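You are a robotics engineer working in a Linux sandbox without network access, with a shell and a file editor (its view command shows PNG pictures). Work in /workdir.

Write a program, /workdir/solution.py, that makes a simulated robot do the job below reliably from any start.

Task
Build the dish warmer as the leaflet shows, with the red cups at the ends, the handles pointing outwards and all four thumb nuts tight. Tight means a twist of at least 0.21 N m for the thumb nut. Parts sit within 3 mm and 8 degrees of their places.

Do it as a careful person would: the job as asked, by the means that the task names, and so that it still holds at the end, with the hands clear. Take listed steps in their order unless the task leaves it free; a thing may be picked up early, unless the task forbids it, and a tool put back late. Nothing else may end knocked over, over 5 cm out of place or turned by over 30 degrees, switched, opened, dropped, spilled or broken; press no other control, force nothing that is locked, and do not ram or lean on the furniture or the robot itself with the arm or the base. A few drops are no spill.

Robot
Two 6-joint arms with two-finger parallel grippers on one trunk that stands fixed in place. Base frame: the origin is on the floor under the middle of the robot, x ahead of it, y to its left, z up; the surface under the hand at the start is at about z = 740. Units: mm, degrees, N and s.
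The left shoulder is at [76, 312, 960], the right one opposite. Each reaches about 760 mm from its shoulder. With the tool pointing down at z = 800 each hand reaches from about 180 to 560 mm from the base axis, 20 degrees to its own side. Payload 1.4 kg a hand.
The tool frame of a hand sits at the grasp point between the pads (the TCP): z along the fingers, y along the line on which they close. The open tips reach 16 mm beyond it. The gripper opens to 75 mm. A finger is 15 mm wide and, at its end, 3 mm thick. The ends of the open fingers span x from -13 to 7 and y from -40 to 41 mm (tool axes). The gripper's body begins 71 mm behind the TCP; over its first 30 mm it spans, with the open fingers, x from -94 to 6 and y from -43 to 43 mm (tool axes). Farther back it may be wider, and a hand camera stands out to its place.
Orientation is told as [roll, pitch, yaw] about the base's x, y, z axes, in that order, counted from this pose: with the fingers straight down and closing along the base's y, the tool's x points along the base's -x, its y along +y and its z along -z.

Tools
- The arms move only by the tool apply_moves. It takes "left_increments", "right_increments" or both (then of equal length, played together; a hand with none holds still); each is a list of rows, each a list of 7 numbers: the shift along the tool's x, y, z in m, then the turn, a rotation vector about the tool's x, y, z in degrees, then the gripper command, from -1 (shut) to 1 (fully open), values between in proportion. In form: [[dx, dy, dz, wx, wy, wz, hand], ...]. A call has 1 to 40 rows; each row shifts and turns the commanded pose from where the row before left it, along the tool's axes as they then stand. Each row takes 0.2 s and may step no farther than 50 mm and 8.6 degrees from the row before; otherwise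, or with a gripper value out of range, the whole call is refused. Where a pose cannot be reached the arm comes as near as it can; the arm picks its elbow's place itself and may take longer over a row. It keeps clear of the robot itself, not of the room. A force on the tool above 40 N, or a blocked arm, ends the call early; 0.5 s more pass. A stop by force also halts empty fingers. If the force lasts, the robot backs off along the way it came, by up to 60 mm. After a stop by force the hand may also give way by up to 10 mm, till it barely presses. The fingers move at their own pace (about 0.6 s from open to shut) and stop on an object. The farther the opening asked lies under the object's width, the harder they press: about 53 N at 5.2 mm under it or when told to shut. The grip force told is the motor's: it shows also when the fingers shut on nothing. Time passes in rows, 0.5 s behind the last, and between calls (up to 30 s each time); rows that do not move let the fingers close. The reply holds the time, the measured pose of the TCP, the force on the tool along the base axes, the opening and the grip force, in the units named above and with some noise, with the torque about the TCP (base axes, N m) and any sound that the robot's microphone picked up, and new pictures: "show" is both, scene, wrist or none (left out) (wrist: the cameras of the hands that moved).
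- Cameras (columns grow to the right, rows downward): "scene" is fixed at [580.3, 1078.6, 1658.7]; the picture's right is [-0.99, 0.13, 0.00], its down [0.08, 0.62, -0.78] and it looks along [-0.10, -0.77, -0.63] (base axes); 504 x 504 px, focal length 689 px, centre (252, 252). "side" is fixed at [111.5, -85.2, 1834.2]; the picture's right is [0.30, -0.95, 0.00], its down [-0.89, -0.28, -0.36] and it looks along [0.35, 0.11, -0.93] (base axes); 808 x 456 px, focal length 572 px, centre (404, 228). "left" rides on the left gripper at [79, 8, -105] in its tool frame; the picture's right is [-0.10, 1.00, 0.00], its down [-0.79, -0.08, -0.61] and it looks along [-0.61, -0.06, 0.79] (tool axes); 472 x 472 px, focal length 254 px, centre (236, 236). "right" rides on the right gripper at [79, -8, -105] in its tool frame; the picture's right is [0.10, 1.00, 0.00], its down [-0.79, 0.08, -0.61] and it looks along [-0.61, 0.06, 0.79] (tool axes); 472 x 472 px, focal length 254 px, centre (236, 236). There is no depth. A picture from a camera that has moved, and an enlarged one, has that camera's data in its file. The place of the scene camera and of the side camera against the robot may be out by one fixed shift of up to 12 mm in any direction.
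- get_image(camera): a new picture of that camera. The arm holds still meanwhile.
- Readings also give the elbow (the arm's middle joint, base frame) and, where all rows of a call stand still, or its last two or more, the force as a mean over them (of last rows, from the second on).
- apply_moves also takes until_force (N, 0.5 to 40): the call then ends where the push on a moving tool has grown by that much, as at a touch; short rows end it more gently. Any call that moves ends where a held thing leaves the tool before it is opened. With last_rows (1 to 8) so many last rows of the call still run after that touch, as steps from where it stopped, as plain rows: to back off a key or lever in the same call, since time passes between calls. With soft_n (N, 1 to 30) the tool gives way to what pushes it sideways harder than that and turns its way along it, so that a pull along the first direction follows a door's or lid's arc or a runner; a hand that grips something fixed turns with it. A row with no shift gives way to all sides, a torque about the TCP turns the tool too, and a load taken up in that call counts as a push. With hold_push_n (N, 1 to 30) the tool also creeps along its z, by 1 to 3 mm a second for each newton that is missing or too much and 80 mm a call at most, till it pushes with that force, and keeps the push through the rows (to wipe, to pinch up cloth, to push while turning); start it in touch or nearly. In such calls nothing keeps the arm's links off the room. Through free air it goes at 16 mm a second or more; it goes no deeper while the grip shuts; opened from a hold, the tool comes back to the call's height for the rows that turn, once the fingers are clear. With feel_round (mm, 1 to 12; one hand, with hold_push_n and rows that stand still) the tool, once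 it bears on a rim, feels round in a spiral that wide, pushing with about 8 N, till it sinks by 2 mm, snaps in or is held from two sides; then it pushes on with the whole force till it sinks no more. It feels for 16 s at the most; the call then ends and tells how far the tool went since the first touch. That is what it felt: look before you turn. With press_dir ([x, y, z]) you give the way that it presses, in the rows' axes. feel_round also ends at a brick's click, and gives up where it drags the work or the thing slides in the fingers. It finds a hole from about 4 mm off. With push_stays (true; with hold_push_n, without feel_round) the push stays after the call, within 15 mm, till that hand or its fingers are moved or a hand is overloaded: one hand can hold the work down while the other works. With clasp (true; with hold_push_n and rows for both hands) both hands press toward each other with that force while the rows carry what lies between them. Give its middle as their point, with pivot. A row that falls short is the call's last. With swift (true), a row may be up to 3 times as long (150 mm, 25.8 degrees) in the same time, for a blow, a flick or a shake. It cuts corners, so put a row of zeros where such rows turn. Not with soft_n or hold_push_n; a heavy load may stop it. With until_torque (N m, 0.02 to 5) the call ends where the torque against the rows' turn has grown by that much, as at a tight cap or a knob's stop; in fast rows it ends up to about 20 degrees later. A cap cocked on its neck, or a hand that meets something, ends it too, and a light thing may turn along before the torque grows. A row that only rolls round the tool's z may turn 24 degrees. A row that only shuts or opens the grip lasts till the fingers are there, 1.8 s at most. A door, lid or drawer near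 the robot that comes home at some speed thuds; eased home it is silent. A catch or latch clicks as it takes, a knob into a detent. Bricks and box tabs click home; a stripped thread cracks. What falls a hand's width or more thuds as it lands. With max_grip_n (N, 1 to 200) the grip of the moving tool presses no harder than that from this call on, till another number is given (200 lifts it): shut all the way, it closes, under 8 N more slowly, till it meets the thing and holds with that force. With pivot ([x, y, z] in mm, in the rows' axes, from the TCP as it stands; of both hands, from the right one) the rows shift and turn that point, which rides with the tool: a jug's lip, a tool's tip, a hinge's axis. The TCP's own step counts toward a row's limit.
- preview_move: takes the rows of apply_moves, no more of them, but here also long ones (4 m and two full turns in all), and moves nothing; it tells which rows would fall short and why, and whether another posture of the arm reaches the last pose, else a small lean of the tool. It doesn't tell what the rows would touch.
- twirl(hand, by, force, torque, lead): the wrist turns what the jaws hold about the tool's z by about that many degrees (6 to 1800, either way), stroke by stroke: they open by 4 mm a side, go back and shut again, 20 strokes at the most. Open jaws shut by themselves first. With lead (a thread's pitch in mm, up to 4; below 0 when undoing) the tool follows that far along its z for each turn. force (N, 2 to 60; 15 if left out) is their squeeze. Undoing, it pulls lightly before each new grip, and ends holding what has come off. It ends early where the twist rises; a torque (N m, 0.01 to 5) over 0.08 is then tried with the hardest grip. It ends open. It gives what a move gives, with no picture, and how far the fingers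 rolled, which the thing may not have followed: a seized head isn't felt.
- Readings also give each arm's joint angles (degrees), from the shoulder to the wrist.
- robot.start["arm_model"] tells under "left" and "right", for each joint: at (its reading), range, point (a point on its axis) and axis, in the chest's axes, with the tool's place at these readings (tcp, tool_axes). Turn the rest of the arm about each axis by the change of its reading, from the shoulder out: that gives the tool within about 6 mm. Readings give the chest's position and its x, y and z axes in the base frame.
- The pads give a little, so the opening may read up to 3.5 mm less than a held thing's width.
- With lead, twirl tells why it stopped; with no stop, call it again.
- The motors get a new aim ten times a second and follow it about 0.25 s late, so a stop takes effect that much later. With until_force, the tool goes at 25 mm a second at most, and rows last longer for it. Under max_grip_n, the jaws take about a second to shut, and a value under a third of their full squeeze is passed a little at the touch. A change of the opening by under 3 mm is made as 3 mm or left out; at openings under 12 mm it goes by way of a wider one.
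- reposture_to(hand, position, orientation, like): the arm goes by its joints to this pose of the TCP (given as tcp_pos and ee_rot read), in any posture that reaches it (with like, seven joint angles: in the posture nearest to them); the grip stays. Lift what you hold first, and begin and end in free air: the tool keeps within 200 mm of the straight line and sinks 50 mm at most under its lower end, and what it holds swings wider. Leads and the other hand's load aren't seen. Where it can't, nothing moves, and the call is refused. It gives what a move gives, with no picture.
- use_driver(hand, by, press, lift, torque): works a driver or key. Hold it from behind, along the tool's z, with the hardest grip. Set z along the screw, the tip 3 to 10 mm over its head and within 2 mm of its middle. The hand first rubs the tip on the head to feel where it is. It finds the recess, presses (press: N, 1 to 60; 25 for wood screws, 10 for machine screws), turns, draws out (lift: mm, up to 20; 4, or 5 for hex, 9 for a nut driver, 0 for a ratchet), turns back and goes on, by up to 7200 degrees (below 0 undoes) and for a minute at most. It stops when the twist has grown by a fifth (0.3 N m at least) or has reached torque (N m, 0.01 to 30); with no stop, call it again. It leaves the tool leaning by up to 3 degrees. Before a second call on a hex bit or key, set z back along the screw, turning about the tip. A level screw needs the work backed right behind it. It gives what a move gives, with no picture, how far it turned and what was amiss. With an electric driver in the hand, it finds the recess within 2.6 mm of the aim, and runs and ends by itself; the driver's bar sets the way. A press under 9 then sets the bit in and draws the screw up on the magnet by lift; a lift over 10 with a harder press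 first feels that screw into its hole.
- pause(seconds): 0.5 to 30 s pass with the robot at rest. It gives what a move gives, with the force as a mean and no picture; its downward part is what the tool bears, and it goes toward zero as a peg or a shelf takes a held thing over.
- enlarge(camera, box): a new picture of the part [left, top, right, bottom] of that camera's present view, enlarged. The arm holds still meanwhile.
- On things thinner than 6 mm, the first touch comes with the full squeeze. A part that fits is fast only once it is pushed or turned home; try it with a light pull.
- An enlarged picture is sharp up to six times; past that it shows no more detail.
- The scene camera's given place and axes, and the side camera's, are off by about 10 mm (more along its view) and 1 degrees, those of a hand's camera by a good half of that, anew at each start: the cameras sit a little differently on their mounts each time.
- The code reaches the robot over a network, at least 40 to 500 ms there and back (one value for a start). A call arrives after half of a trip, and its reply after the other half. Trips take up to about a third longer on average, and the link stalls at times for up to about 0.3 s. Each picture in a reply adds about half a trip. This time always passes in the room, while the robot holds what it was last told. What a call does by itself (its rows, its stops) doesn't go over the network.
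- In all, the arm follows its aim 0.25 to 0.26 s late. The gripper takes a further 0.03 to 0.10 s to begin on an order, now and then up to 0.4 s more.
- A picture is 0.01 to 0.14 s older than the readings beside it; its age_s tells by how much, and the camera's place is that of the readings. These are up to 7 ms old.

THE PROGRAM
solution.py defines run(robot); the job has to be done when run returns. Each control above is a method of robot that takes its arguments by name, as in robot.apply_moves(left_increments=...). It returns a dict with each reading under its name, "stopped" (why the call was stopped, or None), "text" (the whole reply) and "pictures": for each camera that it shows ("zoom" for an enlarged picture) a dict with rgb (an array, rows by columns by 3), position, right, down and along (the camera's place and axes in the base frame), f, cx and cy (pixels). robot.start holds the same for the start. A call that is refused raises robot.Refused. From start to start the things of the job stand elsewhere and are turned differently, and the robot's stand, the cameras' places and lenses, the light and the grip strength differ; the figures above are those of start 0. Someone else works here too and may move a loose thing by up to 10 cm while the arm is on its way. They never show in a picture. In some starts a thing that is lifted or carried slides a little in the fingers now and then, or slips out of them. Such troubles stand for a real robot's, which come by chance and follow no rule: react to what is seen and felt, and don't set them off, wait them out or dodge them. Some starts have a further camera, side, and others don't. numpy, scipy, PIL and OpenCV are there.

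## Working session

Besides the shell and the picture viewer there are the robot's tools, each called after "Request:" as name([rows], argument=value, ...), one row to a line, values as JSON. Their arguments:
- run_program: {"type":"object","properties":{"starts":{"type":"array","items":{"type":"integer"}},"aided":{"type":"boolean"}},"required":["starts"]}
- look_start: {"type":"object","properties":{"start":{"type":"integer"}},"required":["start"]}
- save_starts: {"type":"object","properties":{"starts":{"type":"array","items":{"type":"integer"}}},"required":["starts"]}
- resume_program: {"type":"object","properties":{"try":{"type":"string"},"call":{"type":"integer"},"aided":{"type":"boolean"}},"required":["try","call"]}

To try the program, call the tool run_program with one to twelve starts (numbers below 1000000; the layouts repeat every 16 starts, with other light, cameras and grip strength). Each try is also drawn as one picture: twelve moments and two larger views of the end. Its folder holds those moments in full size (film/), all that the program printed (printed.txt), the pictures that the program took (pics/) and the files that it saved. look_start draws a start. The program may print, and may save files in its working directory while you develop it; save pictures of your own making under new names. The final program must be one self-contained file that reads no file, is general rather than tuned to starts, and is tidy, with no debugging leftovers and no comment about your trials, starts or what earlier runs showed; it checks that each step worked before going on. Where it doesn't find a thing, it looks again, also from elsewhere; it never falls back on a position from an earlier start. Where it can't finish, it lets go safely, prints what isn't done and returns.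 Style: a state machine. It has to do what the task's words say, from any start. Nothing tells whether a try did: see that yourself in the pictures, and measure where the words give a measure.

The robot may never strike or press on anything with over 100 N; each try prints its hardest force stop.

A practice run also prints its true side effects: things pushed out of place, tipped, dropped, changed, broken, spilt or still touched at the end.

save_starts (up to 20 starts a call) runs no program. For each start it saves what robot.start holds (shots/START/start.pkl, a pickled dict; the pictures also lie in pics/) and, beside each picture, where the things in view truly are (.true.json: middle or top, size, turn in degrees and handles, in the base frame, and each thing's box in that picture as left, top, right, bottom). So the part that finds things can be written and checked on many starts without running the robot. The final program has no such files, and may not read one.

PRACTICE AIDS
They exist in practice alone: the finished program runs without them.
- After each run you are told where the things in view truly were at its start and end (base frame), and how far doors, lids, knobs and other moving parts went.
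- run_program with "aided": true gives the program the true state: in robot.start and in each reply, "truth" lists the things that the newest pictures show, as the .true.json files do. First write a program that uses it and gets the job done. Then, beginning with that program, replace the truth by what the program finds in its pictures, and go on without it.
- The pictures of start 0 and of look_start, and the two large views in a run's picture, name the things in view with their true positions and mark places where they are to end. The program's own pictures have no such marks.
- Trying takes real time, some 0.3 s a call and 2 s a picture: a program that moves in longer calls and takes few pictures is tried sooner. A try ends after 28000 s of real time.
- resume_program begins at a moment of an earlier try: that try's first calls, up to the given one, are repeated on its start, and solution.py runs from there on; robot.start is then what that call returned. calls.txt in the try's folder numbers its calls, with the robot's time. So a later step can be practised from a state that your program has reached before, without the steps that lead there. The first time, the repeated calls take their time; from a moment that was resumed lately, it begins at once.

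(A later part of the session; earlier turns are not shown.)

```bash
cd /workdir; ls runs; for d in runs/00[3-9]*; do head -1 $d/printed.txt; tail -1 $d/printed.txt; ls $d/pics | head -8 | tr '\n' ' '; done; cut -c1-220 runs/003*/printed.txt
```

```text
002_start0
003_start0
003_start17
003_start34
003_start51
1798189168.0853653 /workdir/runs/003_start0 2
1798189210.9685442
000_left.json 000_left.png 000_right.json 000_right.png 000_scene.json 000_scene.png 000_side.json 000_side.png 1798189167.4330752 /workdir/runs/003_start17 2
1798189209.7950141
000_left.json 000_left.png 000_right.json 000_right.png 000_scene.json 000_scene.png 000_side.json 000_side.png 1798189165.154894 /workdir/runs/003_start34 2
1798189222.5589323
000_left.json 000_left.png 000_right.json 000_right.png 000_scene.json 000_scene.png 000_side.json 000_side.png 1798189165.5137372 /workdir/runs/003_start51 2
1798189213.1561592
000_left.json 000_left.png 000_right.json 000_right.png 000_scene.json 000_scene.png 000_side.json 000_side.png 1798189168.0853653 /workdir/runs/003_start0 2
still    t=1.2 rt=0.6 p=[246.3 477.9 997.4] e=[ 0.1 -0.1  0. ] er=[0. 0. 0.] F=[-0.7, 0.3, 0.2] w=75.0 q=[-37.6, 4.9, 0.0, 95.7, 80.2, 90.3, -36.8] 
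time: 1.2
left_tcp_pos: [246.3, 477.9, 997.4]
left_ee_rot: [-0.2, 0.8, 0.9]
left_contact_force: [-0.7, 0.3, 0.2]
left_mean force: [-0.06, -0.13, 0.08]
left_wrist_torque: [0.0, -0.01, -0.03]
left_grip_width: 75.0
left_grip_force: 0.0
left_joint angles: [-37.6, 4.9, 0.0, 95.7, 80.2, 90.3, -36.8]
left_elbow: [94.1, 326.0, 1222.9]
right_tcp_pos: [275.8, -444.0, 994.7]
right_ee_rot: [-0.5, 0.8, -0.7]
right_contact_force: [-0.5, 0.0, -0.6]
right_mean force: [0.02, -0.1, 0.28]
right_wrist_torque: [0.01, 0.0, 0.01]
right_grip_width: 75.0
right_grip_force: 0.1
right_joint angles: [-28.6, 5.9, 0.0, 95.2, 79.4, 90.8, -27.9]
right_elbow: [101.0, -322.9, 1222.7]
left joints allow a turn about the tool's z of: [80.0, -160.0]
chest position: [-0.2, 0.1, 960.1]
chest axes: [[1.0, 0.0, 0.0], [0.0, 1.0, 0.0], [0.0, 0.0, 1.0]]
go       t=3.6 rt=1.5 p=[340.7 252.  901.4] e=[-9.3  2.   1.4] er=[-0.4  1.1 -1.7] F=[-5.8, 1.3, -1.4] w=75.0 q=[8.4, 15.7, 0.0, 104.9, 60.4, 89.5, 6.7] 
time: 3.6
left_tcp_pos: [340.7, 252.0, 901.4]
left_ee_rot: [-0.4, 1.1, -1.7]
left_contact_force: [-5.8, 1.3, -1.4]
left_wrist_torque: [0.04, 0.06, -0.09]
left_grip_width: 75.0
left_grip_force: 0.0
left_joint angles: [8.4, 15.7, 0.0, 104.9, 60.4, 89.5, 6.7]
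left_elbow: [150.0, 287.2, 1213.9]
right_tcp_pos: [275.7, -444.0, 994.7]
right_ee_rot: [-0.5, 0.8, -0.7]
right_contact_force: [-0.7, -0.8, 0.5]
right_wrist_torque: [0.0, 0.03, 0.0]
right_grip_width: 75.0
right_grip_force: 0.1
right_joint angles: [-28.6, 5.9, 0.0, 95.2, 79.4, 90.8, -27.9]
right_elbow: [101.0, -322.9, 1222.7]
left joints allow a turn about the tool's z of: [130.0, -110.0]
chest position: [-0.2, 0.1, 960.1]
chest axes: [[1.0, 0.0, 0.0], [0.0, 1.0, 0.0], [0.0, 0.0, 1.0]]
still    t=4.4 rt=0.5 p=[341.8 251.1 901.1] e=[-8.2  1.1  1.1] er=[-0.4  0.8 -0.9] F=[-5.6, 2.1, -0.7] w=75.0 q=[8.4, 15.7, 0.0, 104.9, 60.2, 89.5, 7.5] 
still    t=6.2 rt=0.9 p=[342.1 251.  901.1] e=[-7.9  1.   1.1] er=[-0.4  0.8 -0.9] F=[-6.9, 0.7, -1.1] w=75.0 q=[8.4, 15.7, 0.0, 104.9, 60.2, 89.5, 7.6] 
ax0 2    t=7.0 rt=0.7 p=[344.5 250.5 902.1] e=[-7.5  0.5  2.1] er=[-0.4  0.5 -0.9] F=[-5.6, 0.9, -1.7] w=75.0 q=[8.4, 16.0, 0.0, 104.3, 60.2, 89.5, 7.6] 
ax0 2    t=7.9 rt=0.6 p=[346.3 250.4 901.6] e=[-7.7  0.4  1.6] er=[-0.4  0.5 -0.8] F=[-6.4, 1.2, -1.7] w=75.0 q=[8.4, 16.4, 0.0, 103.9, 60.2, 89.5, 7.6] 
ax0 2    t=8.7 rt=0.6 p=[349.5 249.8 902.3] e=[-6.5 -0.2  2.3] er=[-0.5  0.2 -0.8] F=[-7.3, 1.9, -0.6] w=75.0 q=[8.4, 16.7, 0.0, 103.3, 60.2, 89.5, 7.6] 
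ax0 2    t=9.5 rt=0.4 p=[351.7 250.2 901.7] e=[-6.3  0.2  1.7] er=[-0.5  0.2 -0.7] F=[-5.9, 1.4, -0.9] w=75.0 q=[8.3, 17.2, 0.0, 102.8, 60.2, 89.5, 7.5] 
ax0 2    t=10.3 rt=0.4 p=[355.3 250.  902.2] e=[-4.7  0.   2.2] er=[-0.5 -0.1 -0.7] F=[-6.4, 0.4, -0.4] w=75.0 q=[8.2, 17.6, 0.0, 102.1, 60.2, 89.5, 7.5] 
ax0 -2   t=11.1 rt=0.4 p=[355.5 249.5 902.3] e=[-2.5 -0.5  2.3] er=[-0.5 -0.1 -0.8] F=[-3.8, 0.9, -0.6] w=75.0 q=[8.3, 17.6, 0.0, 102.1, 60.2, 89.5, 7.5] 
ax0 -2   t=11.9 rt=0.4 p=[355.3 249.3 902.5] e=[-0.7 -0.7  2.5] er=[-0.5 -0.2 -0.8] F=[-1.3, 0.7, 0.9] w=75.0 q=[8.4, 17.6, 0.0, 102.1, 60.1, 89.5, 7.6] 
ax0 -2   t=12.7 rt=0.7 p=[355.4 249.1 902.6] e=[ 1.4 -0.9  2.6] er=[-0.5 -0.2 -0.8] F=[2.9, 0.4, 1.6] w=75.0 q=[8.4, 17.5, 0.0, 102.0, 60.1, 89.5, 7.6] 
ax0 -2   t=13.5 rt=0.6 p=[353.4 249.2 901.3] e=[ 1.4 -0.8  1.3] er=[-0.5  0.1 -0.8] F=[4.9, 0.0, 1.1] w=75.0 q=[8.4, 17.5, 0.0, 102.4, 60.2, 89.5, 7.6] 
ax0 -2   t=14.3 rt=0.4 p=[349.8 249.9 899.3] e=[-0.2 -0.1 -0.7] er=[-0.4  0.8 -0.9] F=[6.1, -0.8, 1.5] w=75.0 q=[8.4, 17.5, 0.0, 103.1, 60.2, 89.5, 7.6] 
ax0 -2   t=15.2 rt=0.6 p=[347.7 250.  897.9] e=[-0.3  0.  -2.1] er=[-0.3  1.2 -0.8] F=[6.0, 0.2, 1.2] w=75.0 q=[8.4, 17.5, 0.0, 103.5, 60.1, 89.5, 7.6] 
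ax0 -2   t=16.0 rt=0.4 p=[345.9 250.4 896.5] e=[-0.1  0.4 -3.5] er=[-0.3  1.4 -0.8] F=[5.9, -0.6, 0.7] w=75.0 q=[8.4, 17.4, 0.0, 103.9, 60.0, 89.5, 7.6] 
ax0 -2   t=16.9 rt=0.4 p=[344.4 250.4 896.7] e=[ 0.4  0.4 -3.3] er=[-0.3  1.4 -0.8] F=[7.3, -0.7, 1.2] w=75.0 q=[8.5, 17.1, 0.0, 104.4, 59.9, 89.5, 7.7] 
ax0 -2   t=17.7 rt=0.4 p=[341.4 250.6 896.8] e=[-0.6  0.6 -3.2] er=[-0.3  1.4 -0.8] F=[6.7, -0.2, -0.2] w=75.0 q=[8.5, 16.5, 0.0, 105.1, 59.7, 89.5, 7.7] 
ax0 -2   t=18.5 rt=0.7 p=[339.9 250.8 896.2] e=[-0.1  0.8 -3.8] er=[-0.3  1.5 -0.8] F=[6.5, -0.4, 0.9] w=75.0 q=[8.5, 16.2, 0.0, 105.6, 59.6, 89.5, 7.7] 
ax0 2    t=19.3 rt=0.4 p=[339.9 250.7 896.1] e=[-2.1  0.7 -3.9] er=[-0.3  1.5 -0.8] F=[4.6, 0.5, -0.6] w=75.0 q=[8.5, 16.2, 0.0, 105.6, 59.6, 89.5, 7.8] 
ax0 2    t=20.1 rt=0.4 p=[339.8 250.7 896. ] e=[-4.2  0.7 -4. ] er=[-0.3  1.5 -0.8] F=[2.9, 0.8, -1.3] w=75.0 q=[8.5, 16.2, 0.0, 105.6, 59.6, 89.5, 7.8] 
ax0 2    t=20.9 rt=0.4 p=[339.8 250.9 895.9] e=[-6.2  0.9 -4.1] er=[-0.3  1.5 -0.7] F=[-0.1, 0.0, -1.0] w=75.0 q=[8.5, 16.3, 0.0, 105.6, 59.6, 89.5, 7.7] 
ax0 2    t=21.8 rt=0.5 p=[341.  250.8 896.5] e=[-7.   0.8 -3.5] er=[-0.3  1.3 -0.7] F=[-3.6, 2.0, -2.4] w=75.0 q=[8.5, 16.3, 0.0, 105.4, 59.6, 89.5, 7.7] 
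ax0 2    t=22.6 rt=0.4 p=[343.8 250.5 897.9] e=[-6.2  0.5 -2.1] er=[-0.4  0.8 -0.7] F=[-5.0, 1.1, -1.6] w=75.0 q=[8.5, 16.3, 0.0, 104.9, 59.6, 89.5, 7.7] 
ax1 2    t=23.4 rt=0.4 p=[344.  251.4 898.1] e=[-6.  -0.6 -1.9] er=[-0.4  0.8 -0.6] F=[-4.9, 0.1, -2.8] w=75.0 q=[8.3, 16.3, 0.0, 104.9, 59.6, 89.5, 7.7] 
ax1 2    t=24.2 rt=0.6 p=[344.2 251.9 898.2] e=[-5.8 -2.1 -1.8] er=[-0.4  0.8 -0.5] F=[-4.0, -0.2, -1.4] w=75.0 q=[8.2, 16.3, 0.0, 104.8, 59.6, 89.5, 7.7] 
ax1 2    t=25.0 rt=0.4 p=[344.4 252.2 898.3] e=[-5.6 -3.8 -1.7] er=[-0.4  0.8 -0.5] F=[-2.9, -0.3, -1.4] w=75.0 q=[8.1, 16.3, 0.0, 104.8, 59.6, 89.5, 7.6] 
ax1 2    t=25.8 rt=0.4 p=[344.7 254.5 898.5] e=[-5.3 -3.5 -1.5] er=[-0.4  0.7 -0.1] F=[-3.5, -1.2, -1.6] w=75.0 q=[7.7, 16.3, 0.0, 104.8, 59.6, 89.6, 7.6] 
ax1 2    t=26.6 rt=0.4 p=[344.9 255.4 898.6] e=[-5.1 -4.6 -1.4] er=[-0.4  0.7  0.1] F=[-1.8, -0.8, -0.6] w=75.0 q=[7.5, 16.3, 0.0, 104.8, 59.6, 89.6, 7.6] 
ax1 -2   t=27.4 rt=0.4 p=[345.  255.5 898.6] e=[-5.  -2.5 -1.4] er=[-0.4  0.7  0.1] F=[-2.0, -0.1, -1.4] w=75.0 q=[7.5, 16.3, 0.0, 104.8, 59.6, 89.6, 7.6] 
ax1 -2   t=28.2 rt=0.4 p=[344.9 254.9 898.6] e=[-5.1 -1.1 -1.4] er=[-0.4  0.7  0. ] F=[-3.7, 0.0, -1.5] w=75.0 q=[7.6, 16.3, 0.0, 104.8, 59.6, 89.6, 7.6] 
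ax1 -2   t=29.1 rt=0.4 p=[345.2 253.9 898.6] e=[-4.8 -0.1 -1.4] er=[-0.4  0.7 -0.1] F=[-3.9, 1.8, -0.6] w=75.0 q=[7.8, 16.3, 0.0, 104.8, 59.5, 89.5, 7.6] 
ax1 -2   t=29.9 rt=0.6 p=[345.2 253.5 898.6] e=[-4.8  1.5 -1.4] er=[-0.4  0.7 -0.2] F=[-3.2, 1.2, -0.9] w=75.0 q=[7.8, 16.3, 0.0, 104.8, 59.5, 89.5, 7.7] 
ax1 -2   t=30.7 rt=0.4 p=[344.9 251.9 898.7] e=[-5.1  1.9 -1.3] er=[-0.4  0.6 -0.4] F=[-3.1, 1.4, -0.5] w=75.0 q=[8.1, 16.3, 0.0, 104.7, 59.5, 89.5, 7.7] 
ax1 -2   t=31.5 rt=0.4 p=[344.9 250.7 898.5] e=[-5.1  2.7 -1.5] er=[-0.4  0.6 -0.6] F=[-3.4, 2.2, -1.7] w=75.0 q=[8.4, 16.3, 0.0, 104.7, 59.5, 89.5, 7.8] 
ax1 -2   t=32.3 rt=0.4 p=[344.3 248.6 898.8] e=[-5.7  2.6 -1.2] er=[-0.4  0.7 -0.7] F=[-3.6, 1.3, -1.5] w=75.0 q=[8.7, 16.3, 0.0, 104.7, 59.6, 89.5, 8.1] 
ax1 -2   t=33.1 rt=0.4 p=[344.4 246.4 898.8] e=[-5.6  2.4 -1.2] er=[-0.4  0.6 -0.6] F=[-6.1, 1.9, -1.0] w=75.0 q=[9.1, 16.3, 0.0, 104.7, 59.5, 89.5, 8.5] 
ax1 -2   t=33.9 rt=0.4 p=[343.9 244.2 898.7] e=[-6.1  2.2 -1.3] er=[-0.4  0.6 -0.7] F=[-6.2, 2.4, -1.3] w=75.0 q=[9.5, 16.3, 0.0, 104.7, 59.5, 89.5, 8.8] 
ax1 -2   t=34.7 rt=0.4 p=[343.8 242.3 898.8] e=[-6.2  2.3 -1.2] er=[-0.4  0.6 -0.7] F=[-5.2, 2.4, -1.6] w=75.0 q=[9.8, 16.4, 0.0, 104.6, 59.5, 89.5, 9.2] 
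ax1 2    t=35.5 rt=0.6 p=[343.9 242.2 898.8] e=[-6.1  0.2 -1.2] er=[-0.4  0.6 -0.6] F=[-5.0, 2.0, -0.7] w=75.0 q=[9.8, 16.4, 0.0, 104.6, 59.5, 89.5, 9.2] 
ax1 2    t=36.4 rt=0.4 p=[344.5 243.  898.8] e=[-5.5 -1.  -1.2] er=[-0.4  0.6 -0.5] F=[-5.3, 0.2, -1.6] w=75.0 q=[9.7, 16.4, 0.0, 104.6, 59.5, 89.5, 9.2] 
ax1 2    t=37.2 rt=0.4 p=[344.6 243.8 899.1] e=[-5.4 -2.2 -0.9] er=[-0.4  0.5 -0.4] F=[-4.7, 0.3, -1.0] w=75.0 q=[9.5, 16.4, 0.0, 104.6, 59.5, 89.5, 9.2] 
ax1 2    t=38.0 rt=0.5 p=[344.7 244.  899.1] e=[-5.3 -4.  -0.9] er=[-0.4  0.5 -0.4] F=[-4.7, 0.2, -1.6] w=75.0 q=[9.5, 16.4, 0.0, 104.6, 59.5, 89.5, 9.1] 
ax1 2    t=38.8 rt=0.5 p=[345.1 246.5 899.2] e=[-4.9 -3.5 -0.8] er=[-0.4  0.5  0.1] F=[-3.2, -1.1, -1.1] w=75.0 q=[9.0, 16.4, 0.0, 104.6, 59.5, 89.6, 9.1] 
ax2 2    t=39.6 rt=0.5 p=[345.  246.6 899.3] e=[-5.  -3.4 -2.7] er=[-0.4  0.6  0.1] F=[-3.3, -0.4, -2.4] w=75.0 q=[9.0, 16.3, 0.0, 104.5, 59.6, 89.6, 9.1] 
ax2 2    t=40.4 rt=0.5 p=[346.9 246.3 900.6] e=[-3.1 -3.7 -3.4] er=[-0.4  0.3  0.1] F=[-4.0, -0.2, -1.7] w=75.0 q=[9.0, 16.3, 0.0, 104.1, 59.7, 89.6, 9.1] 
ax2 2    t=41.2 rt=0.6 p=[347.1 246.5 901.4] e=[-2.9 -3.5 -4.6] er=[-0.4  0.3  0.1] F=[-3.5, -0.3, -3.2] w=75.0 q=[9.0, 16.3, 0.0, 103.9, 59.9, 89.6, 9.0] 
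ax2 2    t=42.0 rt=0.6 p=[346.9 246.3 902.9] e=[-3.1 -3.7 -5.1] er=[-0.4  0.4  0.1] F=[-4.0, 0.6, -2.1] w=75.0 q=[9.0, 16.3, 0.0, 103.7, 60.3, 89.6, 9.0] 
ax2 2    t=42.9 rt=0.5 p=[346.8 246.4 904.2] e=[-3.2 -3.6 -5.8] er=[-0.4  0.5  0.1] F=[-3.9, -1.1, -3.2] w=75.0 q=[8.9, 16.3, 0.0, 103.3, 60.7, 89.6, 9.0] 
ax2 -2   t=43.7 rt=0.4 p=[346.8 246.5 904.3] e=[-3.2 -3.5 -3.7] er=[-0.4  0.5  0.1] F=[-3.2, -1.4, -2.0] w=75.0 q=[8.9, 16.3, 0.0, 103.3, 60.8, 89.6, 9.0] 
ax2 -2   t=44.5 rt=0.5 p=[347.1 246.5 904.2] e=[-2.9 -3.5 -1.8] er=[-0.4  0.4  0.1] F=[-1.9, -0.9, -0.7] w=75.0 q=[8.9, 16.3, 0.0, 103.3, 60.7, 89.6, 9.0] 
ax2 -2   t=45.3 rt=0.5 p=[347.5 246.5 904.2] e=[-2.5 -3.5  0.2] er=[-0.4  0.4  0.1] F=[-2.2, -1.5, -0.5] w=75.0 q=[8.9, 16.3, 0.0, 103.3, 60.6, 89.6, 9.0] 
ax2 -2   t=46.1 rt=0.5 p=[347.8 246.4 904.1] e=[-2.2 -3.6  2.1] er=[-0.4  0.3  0.1] F=[-0.2, -0.5, 0.8] w=75.0 q=[8.9, 16.3, 0.0, 103.3, 60.5, 89.6, 9.0] 
ax2 -2   t=46.9 rt=0.7 p=[348.4 246.4 903.7] e=[-1.6 -3.6  3.7] er=[-0.4  0.1  0.1] F=[0.1, -1.3, 1.7] w=75.0 q=[8.9, 16.4, 0.0, 103.4, 60.3, 89.6, 9.0] 
ax2 -2   t=47.7 rt=0.5 p=[349.8 246.6 903.4] e=[-0.2 -3.4  5.4] er=[-0.5 -0.2  0.1] F=[-0.9, -0.4, 0.8] w=75.0 q=[8.9, 16.4, 0.0, 103.4, 60.0, 89.6, 9.0] 
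ax2 -2   t=48.5 rt=0.4 p=[350.6 246.1 902.3] e=[ 0.6 -3.9  6.3] er=[-0.5 -0.4  0.1] F=[0.9, -0.8, 2.5] w=75.0 q=[8.9, 16.4, 0.0, 103.6, 59.5, 89.6, 9.0] 
ax2 -2   t=49.3 rt=0.5 p=[350.7 246.3 900.8] e=[ 0.7 -3.7  6.8] er=[-0.5 -0.6  0.1] F=[1.2, -0.6, 2.6] w=75.0 q=[8.9, 16.4, 0.0, 103.9, 59.0, 89.6, 9.0] 
ax2 -2   t=50.1 rt=0.5 p=[351.3 246.2 899.6] e=[ 1.3 -3.8  7.6] er=[-0.6 -0.8  0.1] F=[0.2, -1.6, 3.2] w=75.0 q=[8.9, 16.4, 0.0, 104.1, 58.6, 89.6, 9.0] 
ax2 -2   t=51.0 rt=0.5 p=[350.6 246.2 897.8] e=[ 0.6 -3.8  7.8] er=[-0.6 -0.7  0.1] F=[1.0, -1.1, 2.7] w=75.0 q=[8.9, 16.4, 0.0, 104.6, 58.2, 89.6, 9.0] 
ax2 2    t=51.8 rt=0.5 p=[350.8 246.2 897.8] e=[ 0.8 -3.8  5.8] er=[-0.6 -0.8  0.2] F=[0.0, -0.9, 1.6] w=75.0 q=[8.9, 16.4, 0.0, 104.6, 58.2, 89.6, 9.0] 
ax2 2    t=52.6 rt=0.7 p=[350.6 246.3 897.8] e=[ 0.6 -3.7  3.8] er=[-0.6 -0.7  0.2] F=[-0.8, -1.0, 1.7] w=75.0 q=[8.9, 16.4, 0.0, 104.6, 58.3, 89.6, 9.0] 
ax2 2    t=53.4 rt=0.5 p=[350.2 246.4 897.9] e=[ 0.2 -3.6  1.9] er=[-0.5 -0.6  0.2] F=[-2.4, -0.9, -0.1] w=75.0 q=[8.9, 16.4, 0.0, 104.5, 58.3, 89.6, 9.0] 
ax2 2    t=54.2 rt=0.6 p=[350.1 246.5 898.1] e=[ 0.1 -3.5  0.1] er=[-0.5 -0.6  0.2] F=[-2.3, -1.1, -0.1] w=75.0 q=[8.9, 16.4, 0.0, 104.5, 58.4, 89.6, 9.0] 
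ax2 2    t=55.0 rt=0.6 p=[349.3 246.5 898.4] e=[-0.7 -3.5 -1.6] er=[-0.5 -0.4  0.2] F=[-3.0, -0.4, -1.4] w=75.0 q=[8.9, 16.4, 0.0, 104.5, 58.6, 89.6, 9.0] 
yaw30    t=56.7 rt=0.9 p=[352.3 246.  896.5] e=[ 2.3 -4.  -3.5] er=[-0.3  0.4 -2. ] F=[7.5, -0.7, 0.1] w=75.0 q=[5.5, 16.3, 0.0, 105.2, 58.9, 89.6, 33.5] 
yaw60    t=58.3 rt=0.9 p=[349.  247.5 896.9] e=[-1.  -2.5 -3.1] er=[-0.4  1.3 -2.7] F=[5.3, -0.9, 0.5] w=75.0 q=[2.6, 13.0, 0.0, 109.4, 58.9, 89.6, 60.0] 
yaw0     t=60.8 rt=1.5 p=[347.4 249.5 900.6] e=[-2.6 -0.5  0.6] er=[-0.5 -0.6  2.5] F=[-7.2, 2.3, -1.6] w=75.0 q=[8.1, 15.6, 0.0, 105.0, 58.7, 89.6, 10.6] 
yaw-60   t=63.2 rt=1.3 p=[350.6 248.9 895.5] e=[ 0.6 -1.1 -4.5] er=[-0.2  0.9  2.8] F=[7.1, -1.4, 0.4] w=75.0 q=[15.4, 15.4, 0.0, 106.6, 58.8, 89.5, -41.8] 
yaw-100  t=65.0 rt=0.9 p=[347.  251.5 896.5] e=[-3.   1.5 -3.5] er=[0.  1.5 2.7] F=[5.7, -1.0, 1.1] w=75.0 q=[17.8, 9.6, 0.0, 113.5, 58.4, 89.5, -79.5] 
yaw-30   t=67.8 rt=2.2 p=[349.3 248.  900.8] e=[-0.7 -2.   0.8] er=[-0.5 -0.6 -2.7] F=[-5.0, -0.4, -0.9] w=75.0 q=[12.9, 15.5, 0.0, 105.1, 58.8, 89.6, -19.8] 
pic      t=69.2 rt=1.6 p=[401.2 150.1 881.4] e=[1.2 0.1 1.4] er=[-1.2 -1.2 -1.3] F=[-6.8, 3.2, -1.3] w=75.0 q=[24.3, 33.2, 0.0, 83.9, 61.4, 89.4, -7.0] 
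img 0.5661032199859619
zoom 0.48496484756469727
{'stopped': None, 'text': 'left hand would fall short: row 2, 3, 4, 5, 6 (row 2: joint 4 at its end (1 is at the shoulder); short by 6.0 mm and 0.0 degrees; no clear posture reaches the last pose from here)', 'left hand 
1798189210.9685442
1798189167.4330752 /workdir/runs/003_start17 2
still    t=1.2 rt=0.9 p=[269.5 454.9 996.6] e=[0. 0. 0.] er=[-0.   0.1  0. ] F=[-0.3, 0.7, 0.0] w=75.0 q=[-31.3, 6.1, 0.0, 94.6, 80.0, 90.3, -30.7] 
time: 1.2
left_tcp_pos: [269.5, 454.9, 996.6]
left_ee_rot: [-0.1, 0.7, 0.6]
left_contact_force: [-0.3, 0.7, 0.0]
left_mean force: [-0.19, -0.12, 0.14]
left_wrist_torque: [0.02, -0.02, 0.02]
left_grip_width: 75.0
left_grip_force: 0.1
left_joint angles: [-31.3, 6.1, 0.0, 94.6, 80.0, 90.3, -30.7]
left_elbow: [101.0, 325.1, 1222.9]
right_tcp_pos: [296.3, -151.2, 1026.2]
right_ee_rot: [0.8, 0.2, 0.7]
right_contact_force: [0.4, -0.2, -0.9]
right_mean force: [0.02, -0.07, -0.05]
right_wrist_torque: [0.01, 0.0, -0.04]
right_grip_width: 75.0
right_grip_force: 0.2
right_joint angles: [27.6, 10.7, 0.0, 82.3, 86.8, 89.2, 26.9]
right_elbow: [121.0, -268.1, 1219.1]
left joints allow a turn about the tool's z of: [90.0, -160.0]
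chest position: [-0.1, -0.0, 960.0]
chest axes: [[1.0, 0.0, 0.0], [0.0, 1.0, 0.0], [0.0, 0.0, 1.0]]
go       t=3.5 rt=1.6 p=[340.6 254.4 901.7] e=[-9.4  4.4  1.7] er=[ 0.1  1.6 -1.1] F=[-5.3, 1.9, -1.7] w=75.0 q=[8.1, 16.1, 0.0, 104.5, 61.0, 89.9, 6.9] 
time: 3.5
left_tcp_pos: [340.6, 254.4, 901.7]
left_ee_rot: [0.1, 1.6, -1.1]
left_contact_force: [-5.3, 1.9, -1.7]
left_wrist_torque: [0.05, 0.05, -0.07]
< truncated lines 163-353 >
...2  6.5] er=[-0.5 -0.8  0.3] F=[-0.2, 0.2, 1.9] w=74.9 q=[9.0, 16.6, 0.0, 104.2, 58.4, 89.7, 9.3] 
ax2 2    t=71.5 rt=0.5 p=[351.6 246.  898.6] e=[ 1.6 -4.   4.6] er=[-0.4 -0.7  0.3] F=[0.1, -0.6, 1.0] w=74.9 q=[9.0, 16.5, 0.0, 104.2, 58.5, 89.7, 9.3] 
ax2 2    t=72.7 rt=0.8 p=[351.2 245.9 898.8] e=[ 1.2 -4.1  2.8] er=[-0.4 -0.6  0.3] F=[-1.0, -0.6, 0.5] w=74.9 q=[9.0, 16.5, 0.0, 104.2, 58.6, 89.7, 9.3] 
ax2 2    t=73.8 rt=0.8 p=[351.  246.1 898.9] e=[ 1.  -3.9  0.9] er=[-0.4 -0.6  0.3] F=[-2.1, -1.2, -0.6] w=74.9 q=[8.9, 16.5, 0.0, 104.1, 58.7, 89.7, 9.3] 
ax2 2    t=74.9 rt=0.8 p=[351.  246.2 899. ] e=[ 1.  -3.8 -1. ] er=[-0.4 -0.5  0.3] F=[-2.2, -0.7, -1.0] w=74.9 q=[8.9, 16.5, 0.0, 104.1, 58.7, 89.7, 9.3] 
yaw30    t=76.8 rt=1.4 p=[353.4 247.2 896.7] e=[ 3.4 -2.8 -3.3] er=[-0.3  0.3 -2.4] F=[5.9, -1.0, 0.0] w=74.9 q=[5.4, 16.4, 0.0, 105.0, 58.8, 89.7, 33.0] 
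yaw60    t=78.7 rt=1.5 p=[349.  247.7 897.4] e=[-1.  -2.3 -2.6] er=[-0.2  1.3 -2.6] F=[6.1, -1.1, 0.1] w=74.9 q=[2.6, 13.0, 0.0, 109.3, 59.0, 89.7, 60.0] 
yaw0     t=81.5 rt=2.0 p=[348.6 250.  901.4] e=[-1.4  0.   1.4] er=[-0.5 -0.6  2.8] F=[-7.2, 2.0, -1.7] w=74.9 q=[8.0, 15.7, 0.0, 104.7, 59.0, 89.6, 10.8] 
yaw-60   t=84.2 rt=1.9 p=[349.6 248.8 895.4] e=[-0.4 -1.2 -4.6] er=[-0.   1.4  2.6] F=[6.7, -2.1, 0.6] w=74.9 q=[15.5, 15.7, 0.0, 106.4, 59.2, 89.6, -41.8] 
yaw-100  t=86.3 rt=1.6 p=[347.5 251.2 896.7] e=[-2.5  1.2 -3.3] er=[0.1 1.5 2.7] F=[6.2, -0.9, 0.9] w=74.9 q=[17.9, 9.7, 0.0, 113.3, 58.4, 89.6, -79.5] 
yaw-30   t=89.5 rt=1.8 p=[349.2 248.5 900.8] e=[-0.8 -1.5  0.8] er=[-0.6 -0.9 -2.7] F=[-7.5, 1.7, -0.8] w=74.9 q=[12.8, 15.1, 0.0, 105.4, 58.4, 89.6, -19.9] 
pic      t=91.2 rt=1.7 p=[402.1 149.3 882. ] e=[ 2.1 -0.7  2. ] er=[-1.2 -1.5 -1.4] F=[-6.5, 4.1, -1.9] w=74.9 q=[24.4, 33.1, 0.0, 83.8, 61.2, 89.5, -7.1] 
img 0.7997827529907227
zoom 0.7255079746246338
{'stopped': None, 'text': 'left hand would fall short: row 2, 3, 4, 5, 6 (row 2: joint 4 at its end (1 is at the shoulder); short by 8.0 mm and 0.0 degrees; no clear posture reaches the last pose from here)', 'left hand 
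1798189222.5589323
1798189165.5137372 /workdir/runs/003_start51 2
still    t=1.2 rt=0.7 p=[237.2 486.3 999.6] e=[ 0.2 -0.1  0. ] er=[0. 0. 0.] F=[-0.1, -0.1, 0.3] w=74.9 q=[-39.8, 3.3, 0.0, 96.8, 79.3, 90.7, -39.1] 
time: 1.2
left_tcp_pos: [237.2, 486.3, 999.6]
left_ee_rot: [0.9, -0.1, 0.7]
left_contact_force: [-0.1, -0.1, 0.3]
left_mean force: [0.15, -0.2, -0.03]
left_wrist_torque: [-0.01, 0.0, 0.01]
left_grip_width: 74.9
left_grip_force: 0.1
left_joint angles: [-39.8, 3.3, 0.0, 96.8, 79.3, 90.7, -39.1]
left_elbow: [87.2, 322.0, 1224.1]
right_tcp_pos: [279.9, -434.6, 996.5]
right_ee_rot: [-0.4, 1.0, -0.7]
right_contact_force: [0.0, 0.4, -0.2]
right_mean force: [-0.33, -0.25, 0.06]
right_wrist_torque: [0.0, 0.0, 0.01]
right_grip_width: 74.9
right_grip_force: 0.1
right_joint angles: [-26.6, 6.0, 0.0, 94.7, 80.1, 90.9, -26.0]
right_elbow: [103.0, -321.0, 1223.2]
left joints allow a turn about the tool's z of: [80.0, -170.0]
chest position: [-0.1, 0.1, 960.1]
chest axes: [[1.0, 0.0, 0.0], [0.0, 1.0, 0.0], [0.0, 0.0, 1.0]]
go       t=4.0 rt=1.6 p=[340.6 251.8 898.9] e=[-9.4  1.8 -1.1] er=[-0.1  1.4 -1.3] F=[-5.0, 1.7, -0.8] w=74.9 q=[8.5, 16.1, 0.0, 105.1, 60.2, 89.7, 7.1] 
time: 4.0
left_tcp_pos: [340.6, 251.8, 898.9]
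left_ee_rot: [-0.1, 1.4, -1.3]
left_contact_force: [-5.0, 1.7, -0.8]
left_wrist_torque: [0.03, 0.08, -0.05]
left_grip_width: 74.9
left_grip_force: 0.0
left_joint angles: [8.5, 16.1, 0.0, 105.1, 60.2, 89.7, 7.1]
left_elbow: [152.1, 285.9, 1213.9]
right_tcp_pos: [280.0, -434.6, 996.5]
right_ee_rot: [-0.4, 1.1, -0.6]
right_contact_force: [-0.1, 0.4, 0.6]
right_wrist_torque: [-0.01, 0.0, -0.03]
right_grip_width: 74.9
right_grip_force: 0.0
right_joint angles: [-26.6, 6.0, 0.0, 94.7, 80.1, 90.9, -26.0]
right_elbow: [103.0, -321.0, 1223.2]
left joints allow a turn about the tool's z of: [130.0, -110.0]
chest position: [-0.1, 0.1, 960.1]
chest axes: [[1.0, 0.0, 0.0], [0.0, 1.0, 0.0], [0.0, 0.0, 1.0]]
still    t=4.9 rt=0.5 p=[340.9 250.6 898.9] e=[-9.1  0.6 -1.1] er=[-0.1  1.2 -0.5] F=[-5.9, 1.1, -1.2] w=74.9 q=[8.6, 16.1, 0.0, 105.1, 60.0, 89.7, 8.1] 
still    t=6.8 rt=0.9 p=[341.2 250.6 899. ] e=[-8.8  0.6 -1. ] er=[-0.2  1.2 -0.5] F=[-6.4, 1.7, -1.7] w=74.9 q=[8.6, 16.1, 0.0, 105.0, 60.0, 89.7, 8.1] 
ax0 2    t=7.7 rt=0.8 p=[344.  250.3 899.2] e=[-8.   0.3 -0.8] er=[-0.2  1.  -0.4] F=[-6.9, 0.3, -1.2] w=74.9 q=[8.5, 16.4, 0.0, 104.5, 60.0, 89.7, 8.1] 
ax0 2    t=8.6 rt=0.6 p=[347.3 250.  899.3] e=[-6.7  0.  -0.7] er=[-0.2  0.8 -0.4] F=[-6.3, 0.9, -1.7] w=74.9 q=[8.5, 16.9, 0.0, 103.7, 60.1, 89.7, 8.1] 
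ax0 2    t=9.5 rt=0.6 p=[350.6 249.8 900.7] e=[-5.4 -0.2  0.7] er=[-0.3  0.4 -0.3] F=[-6.1, 1.3, -0.9] w=74.9 q=[8.4, 17.2, 0.0, 103.1, 60.1, 89.7, 8.1] 
ax0 2    t=10.4 rt=0.6 p=[352.8 249.6 900.2] e=[-5.2 -0.4  0.2] er=[-0.3  0.4 -0.3] F=[-6.4, 1.0, -1.4] w=74.9 q=[8.4, 17.7, 0.0, 102.5, 60.1, 89.7, 8.1] 
ax0 2    t=11.3 rt=0.6 p=[354.4 249.5 899.6] e=[-5.6 -0.5 -0.4] er=[-0.3  0.3 -0.3] F=[-7.0, 0.2, -1.5] w=74.9 q=[8.4, 18.0, 0.0, 102.2, 60.1, 89.7, 8.1] 
ax0 -2   t=12.2 rt=0.6 p=[355.4 249.5 899.9] e=[-2.6 -0.5 -0.1] er=[-0.3  0.2 -0.3] F=[-2.8, 0.4, -1.1] w=74.9 q=[8.4, 18.1, 0.0, 102.0, 60.1, 89.7, 8.1] 
ax0 -2   t=13.2 rt=0.7 p=[355.4 249.4 900. ] e=[-0.6 -0.6  0. ] er=[-0.3  0.2 -0.3] F=[0.3, 0.1, 0.6] w=74.9 q=[8.4, 18.1, 0.0, 102.0, 60.1, 89.7, 8.1] 
ax0 -2   t=14.2 rt=0.5 p=[355.3 249.2 900. ] e=[ 1.3 -0.8  0. ] er=[-0.3  0.2 -0.4] F=[2.5, 0.8, 1.7] w=74.9 q=[8.5, 18.0, 0.0, 102.0, 60.1, 89.7, 8.1] 
ax0 -2   t=15.1 rt=0.4 p=[355.  249.  899.9] e=[ 3.  -1.  -0.1] er=[-0.3  0.2 -0.4] F=[5.1, -1.6, 1.1] w=74.9 q=[8.5, 18.0, 0.0, 102.1, 60.1, 89.7, 8.1] 
ax0 -2   t=16.1 rt=0.6 p=[351.5 248.8 897.7] e=[ 1.5 -1.2 -2.3] er=[-0.2  0.8 -0.5] F=[6.3, 0.4, 0.3] w=74.9 q=[8.6, 18.0, 0.0, 102.8, 60.0, 89.7, 8.1] 
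ax0 -2   t=17.0 rt=0.5 p=[348.7 249.1 896.1] e=[ 0.7 -0.9 -3.9] er=[-0.1  1.3 -0.5] F=[6.7, -1.1, 0.5] w=74.9 q=[8.6, 18.0, 0.0, 103.3, 60.0, 89.7, 8.1] 
ax0 -2   t=17.9 rt=0.5 p=[347.3 249.5 897.4] e=[ 1.3 -0.5 -2.6] er=[-0.1  1.1 -0.5] F=[7.5, -1.9, 0.9] w=74.9 q=[8.6, 17.4, 0.0, 103.6, 60.0, 89.7, 8.1] 
ax0 -2   t=18.8 rt=0.6 p=[345.1 249.7 897.4] e=[ 1.1 -0.3 -2.6] er=[-0.1  1.3 -0.5] F=[6.6, -1.2, 0.6] w=74.9 q=[8.6, 17.1, 0.0, 104.1, 60.0, 89.7, 8.1] 
ax0 -2   t=19.7 rt=0.4 p=[342.5 250.1 897.5] e=[ 0.5  0.1 -2.5] er=[-0.1  1.4 -0.5] F=[7.3, -0.2, 1.1] w=74.9 q=[8.6, 16.6, 0.0, 104.7, 60.0, 89.7, 8.1] 
ax0 -2   t=20.6 rt=0.5 p=[339.8 250.5 896.9] e=[-0.2  0.5 -3.1] er=[-0.1  1.5 -0.4] F=[6.4, 0.1, 0.0] w=74.9 q=[8.6, 16.2, 0.0, 105.5, 59.8, 89.7, 8.2] 
ax0 2    t=21.6 rt=0.5 p=[340.  250.4 896.9] e=[-2.   0.4 -3.1] er=[-0.1  1.5 -0.4] F=[3.1, 0.3, -0.7] w=74.9 q=[8.6, 16.2, 0.0, 105.4, 59.8, 89.7, 8.2] 
ax0 2    t=22.5 rt=0.5 p=[340.  250.6 896.9] e=[-4.   0.6 -3.1] er=[-0.1  1.5 -0.4] F=[1.5, -0.1, 0.2] w=74.9 q=[8.6, 16.2, 0.0, 105.4, 59.8, 89.7, 8.2] 
ax0 2    t=23.4 rt=0.5 p=[340.1 250.7 897. ] e=[-5.9  0.7 -3. ] er=[-0.1  1.5 -0.3] F=[-2.5, 0.8, -1.5] w=74.9 q=[8.6, 16.2, 0.0, 105.4, 59.8, 89.7, 8.2] 
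ax0 2    t=24.4 rt=0.7 p=[340.3 251.  897. ] e=[-7.7  1.  -3. ] er=[-0.1  1.5 -0.3] F=[-4.0, 1.5, -1.2] w=74.9 q=[8.5, 16.3, 0.0, 105.4, 59.8, 89.7, 8.2] 
ax0 2    t=25.3 rt=0.4 p=[343.5 250.6 898.9] e=[-6.5  0.6 -1.1] er=[-0.2  0.9 -0.3] F=[-5.5, 0.2, -2.2] w=74.9 q=[8.5, 16.3, 0.0, 104.8, 59.8, 89.7, 8.2] 
ax1 2    t=26.2 rt=0.4 p=[343.9 251.1 899. ] e=[-6.1 -0.9 -1. ] er=[-0.2  0.9 -0.2] F=[-5.8, 0.6, -0.6] w=74.9 q=[8.3, 16.3, 0.0, 104.7, 59.8, 89.7, 8.2] 
ax1 2    t=27.1 rt=0.5 p=[344.1 252.2 899.3] e=[-5.9 -1.8 -0.7] er=[-0.2  0.9  0. ] F=[-4.6, -0.7, -2.2] w=74.9 q=[8.2, 16.3, 0.0, 104.7, 59.8, 89.7, 8.1] 
ax1 2    t=28.0 rt=0.4 p=[344.2 253.8 899. ] e=[-5.8 -2.2 -1. ] er=[-0.2  0.8  0.3] F=[-4.6, -1.0, -0.8] w=74.9 q=[7.8, 16.3, 0.0, 104.7, 59.8, 89.7, 8.1] 
ax1 2    t=28.9 rt=0.5 p=[344.6 255.8 899. ] e=[-5.4 -2.2 -1. ] er=[-0.2  0.8  0.4] F=[-3.7, -0.9, -1.9] w=74.9 q=[7.5, 16.3, 0.0, 104.7, 59.8, 89.7, 7.9] 
ax1 2    t=29.8 rt=0.6 p=[345.1 257.1 899.3] e=[-4.9 -2.9 -0.7] er=[-0.2  0.8  0.3] F=[-3.9, -1.6, -1.2] w=74.9 q=[7.2, 16.3, 0.0, 104.6, 59.8, 89.7, 7.6] 
ax1 -2   t=30.8 rt=0.5 p=[345.2 257.1 899.4] e=[-4.8 -0.9 -0.6] er=[-0.2  0.8  0.3] F=[-2.6, 0.0, -1.5] w=74.9 q=[7.3, 16.3, 0.0, 104.6, 59.8, 89.7, 7.5] 
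ax1 -2   t=31.7 rt=0.4 p=[345.2 256.2 899.2] e=[-4.8  0.2 -0.8] er=[-0.2  0.8  0.1] F=[-3.8, 0.5, -1.8] w=74.9 q=[7.4, 16.3, 0.0, 104.6, 59.8, 89.7, 7.5] 
ax1 -2   t=32.6 rt=0.4 p=[345.3 255.6 899.2] e=[-4.7  1.6 -0.8] er=[-0.2  0.8  0. ] F=[-3.9, 1.1, -0.8] w=74.9 q=[7.5, 16.3, 0.0, 104.6, 59.8, 89.7, 7.6] 
ax1 -2   t=33.5 rt=0.5 p=[345.  254.  899.4] e=[-5.   2.  -0.6] er=[-0.2  0.7 -0.2] F=[-5.5, 1.4, -1.8] w=74.9 q=[7.8, 16.3, 0.0, 104.6, 59.8, 89.7, 7.6] 
ax1 -2   t=34.4 rt=0.5 p=[345.  251.9 899.3] e=[-5.   1.9 -0.7] er=[-0.2  0.7 -0.4] F=[-5.4, 0.9, -1.4] w=74.9 q=[8.2, 16.3, 0.0, 104.5, 59.8, 89.7, 7.9] 
ax1 -2   t=35.5 rt=0.7 p=[344.8 250.6 899.6] e=[-5.2  2.6 -0.4] er=[-0.2  0.7 -0.3] F=[-4.9, 1.8, -0.5] w=74.9 q=[8.5, 16.3, 0.0, 104.5, 59.8, 89.7, 8.2] 
ax1 -2   t=36.5 rt=0.4 p=[344.4 248.3 899.6] e=[-5.6  2.3 -0.4] er=[-0.2  0.7 -0.3] F=[-4.4, 2.3, -1.1] w=74.9 q=[8.8, 16.3, 0.0, 104.5, 59.8, 89.7, 8.5] 
ax1 -2   t=37.4 rt=0.4 p=[344.5 246.8 899.5] e=[-5.5  2.8 -0.5] er=[-0.2  0.7 -0.3] F=[-5.3, 1.9, -1.1] w=74.9 q=[9.1, 16.3, 0.0, 104.5, 59.8, 89.7, 8.8] 
ax1 -2   t=38.3 rt=0.4 p=[344.4 244.1 899.7] e=[-5.6  2.1 -0.3] er=[-0.2  0.6 -0.3] F=[-6.8, 1.8, -1.0] w=74.9 q=[9.5, 16.4, 0.0, 104.4, 59.8, 89.7, 9.2] 
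ax1 -2   t=39.2 rt=0.6 p=[344.  242.  899.9] e=[-6.   2.  -0.1] er=[-0.2  0.6 -0.3] F=[-6.2, 1.8, -2.1] w=74.9 q=[9.9, 16.4, 0.0, 104.4, 59.8, 89.7, 9.6] 
ax1 2    t=40.1 rt=0.4 p=[344.3 242.1 900. ] e=[-5.7  0.1  0. ] er=[-0.2  0.6 -0.3] F=[-7.4, 1.2, -1.5] w=74.9 q=[9.9, 16.4, 0.0, 104.3, 59.8, 89.7, 9.6] 
ax1 2    t=41.0 rt=0.7 p=[344.7 242.8 900. ] e=[-5.3 -1.2  0. ] er=[-0.2  0.5 -0.1] F=[-6.6, 1.4, -2.0] w=74.9 q=[9.7, 16.4, 0.0, 104.3, 59.8, 89.7, 9.6] 
ax1 2    t=41.9 rt=0.5 p=[345.1 243.4 900. ] e=[-4.9 -2.6  0. ] er=[-0.2  0.5  0. ] F=[-5.7, 0.4, -1.0] w=74.9 q=[9.6, 16.4, 0.0, 104.3, 59.8, 89.7, 9.6] 
ax1 2    t=42.9 rt=0.5 p=[345.4 245.  900.2] e=[-4.6 -3.   0.2] er=[-0.2  0.5  0.2] F=[-4.3, -0.6, -1.8] w=74.9 q=[9.3, 16.4, 0.0, 104.3, 59.8, 89.7, 9.5] 
ax1 2    t=43.8 rt=0.4 p=[345.9 247.7 900.3] e=[-4.1 -2.3  0.3] er=[-0.2  0.5  0.4] F=[-4.5, 0.0, -0.1] w=74.9 q=[8.9, 16.4, 0.0, 104.2, 59.8, 89.7, 9.2] 
ax2 2    t=44.7 rt=0.6 p=[345.9 248.  900.4] e=[-4.1 -2.  -1.6] er=[-0.2  0.5  0.4] F=[-4.1, -0.3, -2.5] w=74.9 q=[8.8, 16.4, 0.0, 104.2, 59.9, 89.7, 9.2] 
ax2 2    t=45.6 rt=0.5 p=[345.8 248.1 900.6] e=[-4.2 -1.9 -3.4] er=[-0.2  0.5  0.4] F=[-5.2, -0.6, -1.9] w=74.9 q=[8.8, 16.4, 0.0, 104.2, 59.9, 89.7, 9.1] 
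ax2 2    t=46.5 rt=0.7 p=[347.8 247.9 902.1] e=[-2.2 -2.1 -3.9] er=[-0.2  0.2  0.3] F=[-4.4, 0.3, -3.1] w=74.9 q=[8.8, 16.4, 0.0, 103.7, 60.0, 89.7, 9.0] 
ax2 2    t=47.4 rt=0.4 p=[346.6 248.  902.5] e=[-3.4 -2.  -5.5] er=[-0.2  0.5  0.3] F=[-5.0, 0.4, -3.6] w=74.9 q=[8.8, 16.4, 0.0, 103.7, 60.4, 89.7, 9.0] 
ax2 2    t=48.3 rt=0.6 p=[346.9 248.1 904.3] e=[-3.1 -1.9 -5.7] er=[-0.2  0.5  0.3] F=[-3.5, -1.4, -3.9] w=74.9 q=[8.7, 16.4, 0.0, 103.3, 60.8, 89.7, 9.0] 
ax2 -2   t=49.2 rt=0.4 p=[347.  248.1 904.3] e=[-3.  -1.9 -3.7] er=[-0.2  0.5  0.3] F=[-3.6, -0.1, -2.4] w=74.9 q=[8.7, 16.4, 0.0, 103.3, 60.8, 89.7, 9.0] 
ax2 -2   t=50.1 rt=0.4 p=[347.3 248.  904.3] e=[-2.7 -2.  -1.7] er=[-0.2  0.5  0.3] F=[-2.2, -0.3, -1.4] w=74.9 q=[8.7, 16.4, 0.0, 103.3, 60.8, 89.7, 9.0] 
ax2 -2   t=51.0 rt=0.6 p=[347.4 248.1 904.2] e=[-2.6 -1.9  0.2] er=[-0.2  0.4  0.3] F=[-2.0, 0.1, -0.5] w=74.9 q=[8.7, 16.4, 0.0, 103.3, 60.8, 89.7, 9.0] 
ax2 -2   t=52.0 rt=0.8 p=[347.6 248.2 904.1] e=[-2.4 -1.8  2.1] er=[-0.2  0.4  0.3] F=[0.3, -0.4, 0.4] w=74.9 q=[8.7, 16.4, 0.0, 103.3, 60.7, 89.7, 9.0] 
ax2 -2   t=52.9 rt=0.5 p=[348.5 248.  904. ] e=[-1.5 -2.   4. ] er=[-0.2  0.2  0.3] F=[0.0, -0.3, 0.5] w=74.9 q=[8.7, 16.4, 0.0, 103.3, 60.5, 89.7, 9.0] 
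ax2 -2   t=53.8 rt=0.4 p=[349.9 247.8 903.7] e=[-0.1 -2.2  5.7] er=[-0.3 -0.1  0.3] F=[0.9, -1.1, 1.4] w=74.9 q=[8.7, 16.4, 0.0, 103.3, 60.1, 89.7, 9.0] 
ax2 -2   t=54.7 rt=0.5 p=[351.2 247.6 903.3] e=[ 1.2 -2.4  7.3] er=[-0.3 -0.4  0.3] F=[0.8, -1.1, 2.2] w=74.9 q=[8.7, 16.4, 0.0, 103.3, 59.8, 89.7, 9.0] 
ax2 -2   t=55.6 rt=0.6 p=[350.9 247.6 901.4] e=[ 0.9 -2.4  7.4] er=[-0.4 -0.5  0.3] F=[1.0, -1.2, 2.3] w=74.9 q=[8.7, 16.4, 0.0, 103.7, 59.3, 89.7, 9.0] 
ax2 -2   t=56.5 rt=0.5 p=[352.5 247.2 900.8] e=[ 2.5 -2.8  8.8] er=[-0.4 -0.9  0.3] F=[0.9, -0.9, 2.8] w=74.9 q=[8.7, 16.4, 0.0, 103.8, 58.8, 89.7, 9.0] 
ax2 -2   t=57.4 rt=0.7 p=[351.4 247.6 898.4] e=[ 1.4 -2.4  8.4] er=[-0.4 -0.8  0.3] F=[0.8, -1.0, 3.1] w=74.9 q=[8.7, 16.5, 0.0, 104.3, 58.4, 89.7, 9.0] 
ax2 2    t=58.4 rt=0.5 p=[351.2 247.8 898.1] e=[ 1.2 -2.2  6.1] er=[-0.4 -0.7  0.3] F=[0.6, -0.4, 1.9] w=74.9 q=[8.7, 16.5, 0.0, 104.4, 58.4, 89.7, 9.0] 
ax2 2    t=59.3 rt=0.6 p=[351.1 247.8 898.1] e=[ 1.1 -2.2  4.1] er=[-0.4 -0.7  0.3] F=[-2.6, -1.8, 0.9] w=74.9 q=[8.7, 16.5, 0.0, 104.4, 58.4, 89.7, 9.0] 
ax2 2    t=60.2 rt=0.5 p=[350.9 247.7 898.1] e=[ 0.9 -2.3  2.1] er=[-0.4 -0.7  0.3] F=[-1.8, 0.0, 0.0] w=74.9 q=[8.7, 16.5, 0.0, 104.4, 58.4, 89.7, 9.0] 
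ax2 2    t=61.1 rt=0.6 p=[351.  247.6 898.3] e=[ 1.  -2.4  0.3] er=[-0.4 -0.6  0.3] F=[-2.7, 0.2, -0.3] w=74.9 q=[8.7, 16.5, 0.0, 104.3, 58.5, 89.7, 9.0] 
ax2 2    t=62.0 rt=0.5 p=[349.6 248.1 898.5] e=[-0.4 -1.9 -1.5] er=[-0.3 -0.3  0.3] F=[-4.4, -0.9, -3.0] w=74.9 q=[8.7, 16.5, 0.0, 104.3, 58.8, 89.7, 9.0] 
yaw30    t=63.7 rt=1.2 p=[355.4 248.  898.6] e=[ 5.4 -2.  -1.4] er=[-0.2 -0.  -2.3] F=[6.0, 0.0, 1.1] w=74.9 q=[5.3, 16.4, 0.0, 104.5, 59.0, 89.8, 33.0] 
yaw60    t=65.4 rt=1.2 p=[350.3 248.2 898.1] e=[ 0.3 -1.8 -1.9] er=[-0.2  1.  -2.3] F=[5.5, 0.2, 0.5] w=74.9 q=[2.6, 12.9, 0.0, 109.2, 58.8, 89.8, 60.3] 
yaw0     t=68.0 rt=1.4 p=[349.  249.6 899.9] e=[-1.  -0.4 -0.1] er=[-0.3 -0.3  2.2] F=[-7.0, 1.5, -1.8] w=74.9 q=[8.2, 16.2, 0.0, 104.4, 59.1, 89.7, 10.3] 
yaw-60   t=70.5 rt=1.7 p=[350.2 249.6 896.4] e=[ 0.2 -0.4 -3.6] er=[-0.1  0.9  2.4] F=[7.4, -0.6, -0.8] w=74.9 q=[15.4, 15.3, 0.0, 106.6, 58.9, 89.7, -42.2] 
yaw-100  t=72.4 rt=1.3 p=[349.4 251.3 898.3] e=[-0.6  1.3 -1.7] er=[-0.   1.1  2.5] F=[6.1, -0.6, 0.9] w=74.9 q=[17.9, 9.6, 0.0, 113.0, 58.4, 89.6, -79.6] 
yaw-30   t=75.3 rt=1.8 p=[347.9 249.1 899.5] e=[-2.1 -0.9 -0.5] er=[-0.4 -0.3 -2.4] F=[-6.1, 0.1, -1.5] w=74.9 q=[12.8, 15.5, 0.0, 105.4, 58.7, 89.7, -19.7] 
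pic      t=76.8 rt=1.8 p=[401.4 149.3 882.5] e=[ 1.4 -0.7  2.5] er=[-1.1 -1.1 -1.2] F=[-5.7, 2.9, -1.5] w=74.9 q=[24.3, 33.3, 0.0, 83.5, 61.8, 89.5, -6.8] 
img 0.6154904365539551
zoom 0.6595010757446289
{'stopped': None, 'text': 'left hand would fall short: row 2, 3, 4, 5, 6 (row 2: joint 4 at its end (1 is at the shoulder); short by 8.0 mm and 0.0 degrees; no clear posture reaches the last pose from here)', 'left hand 
1798189213.1561592
```

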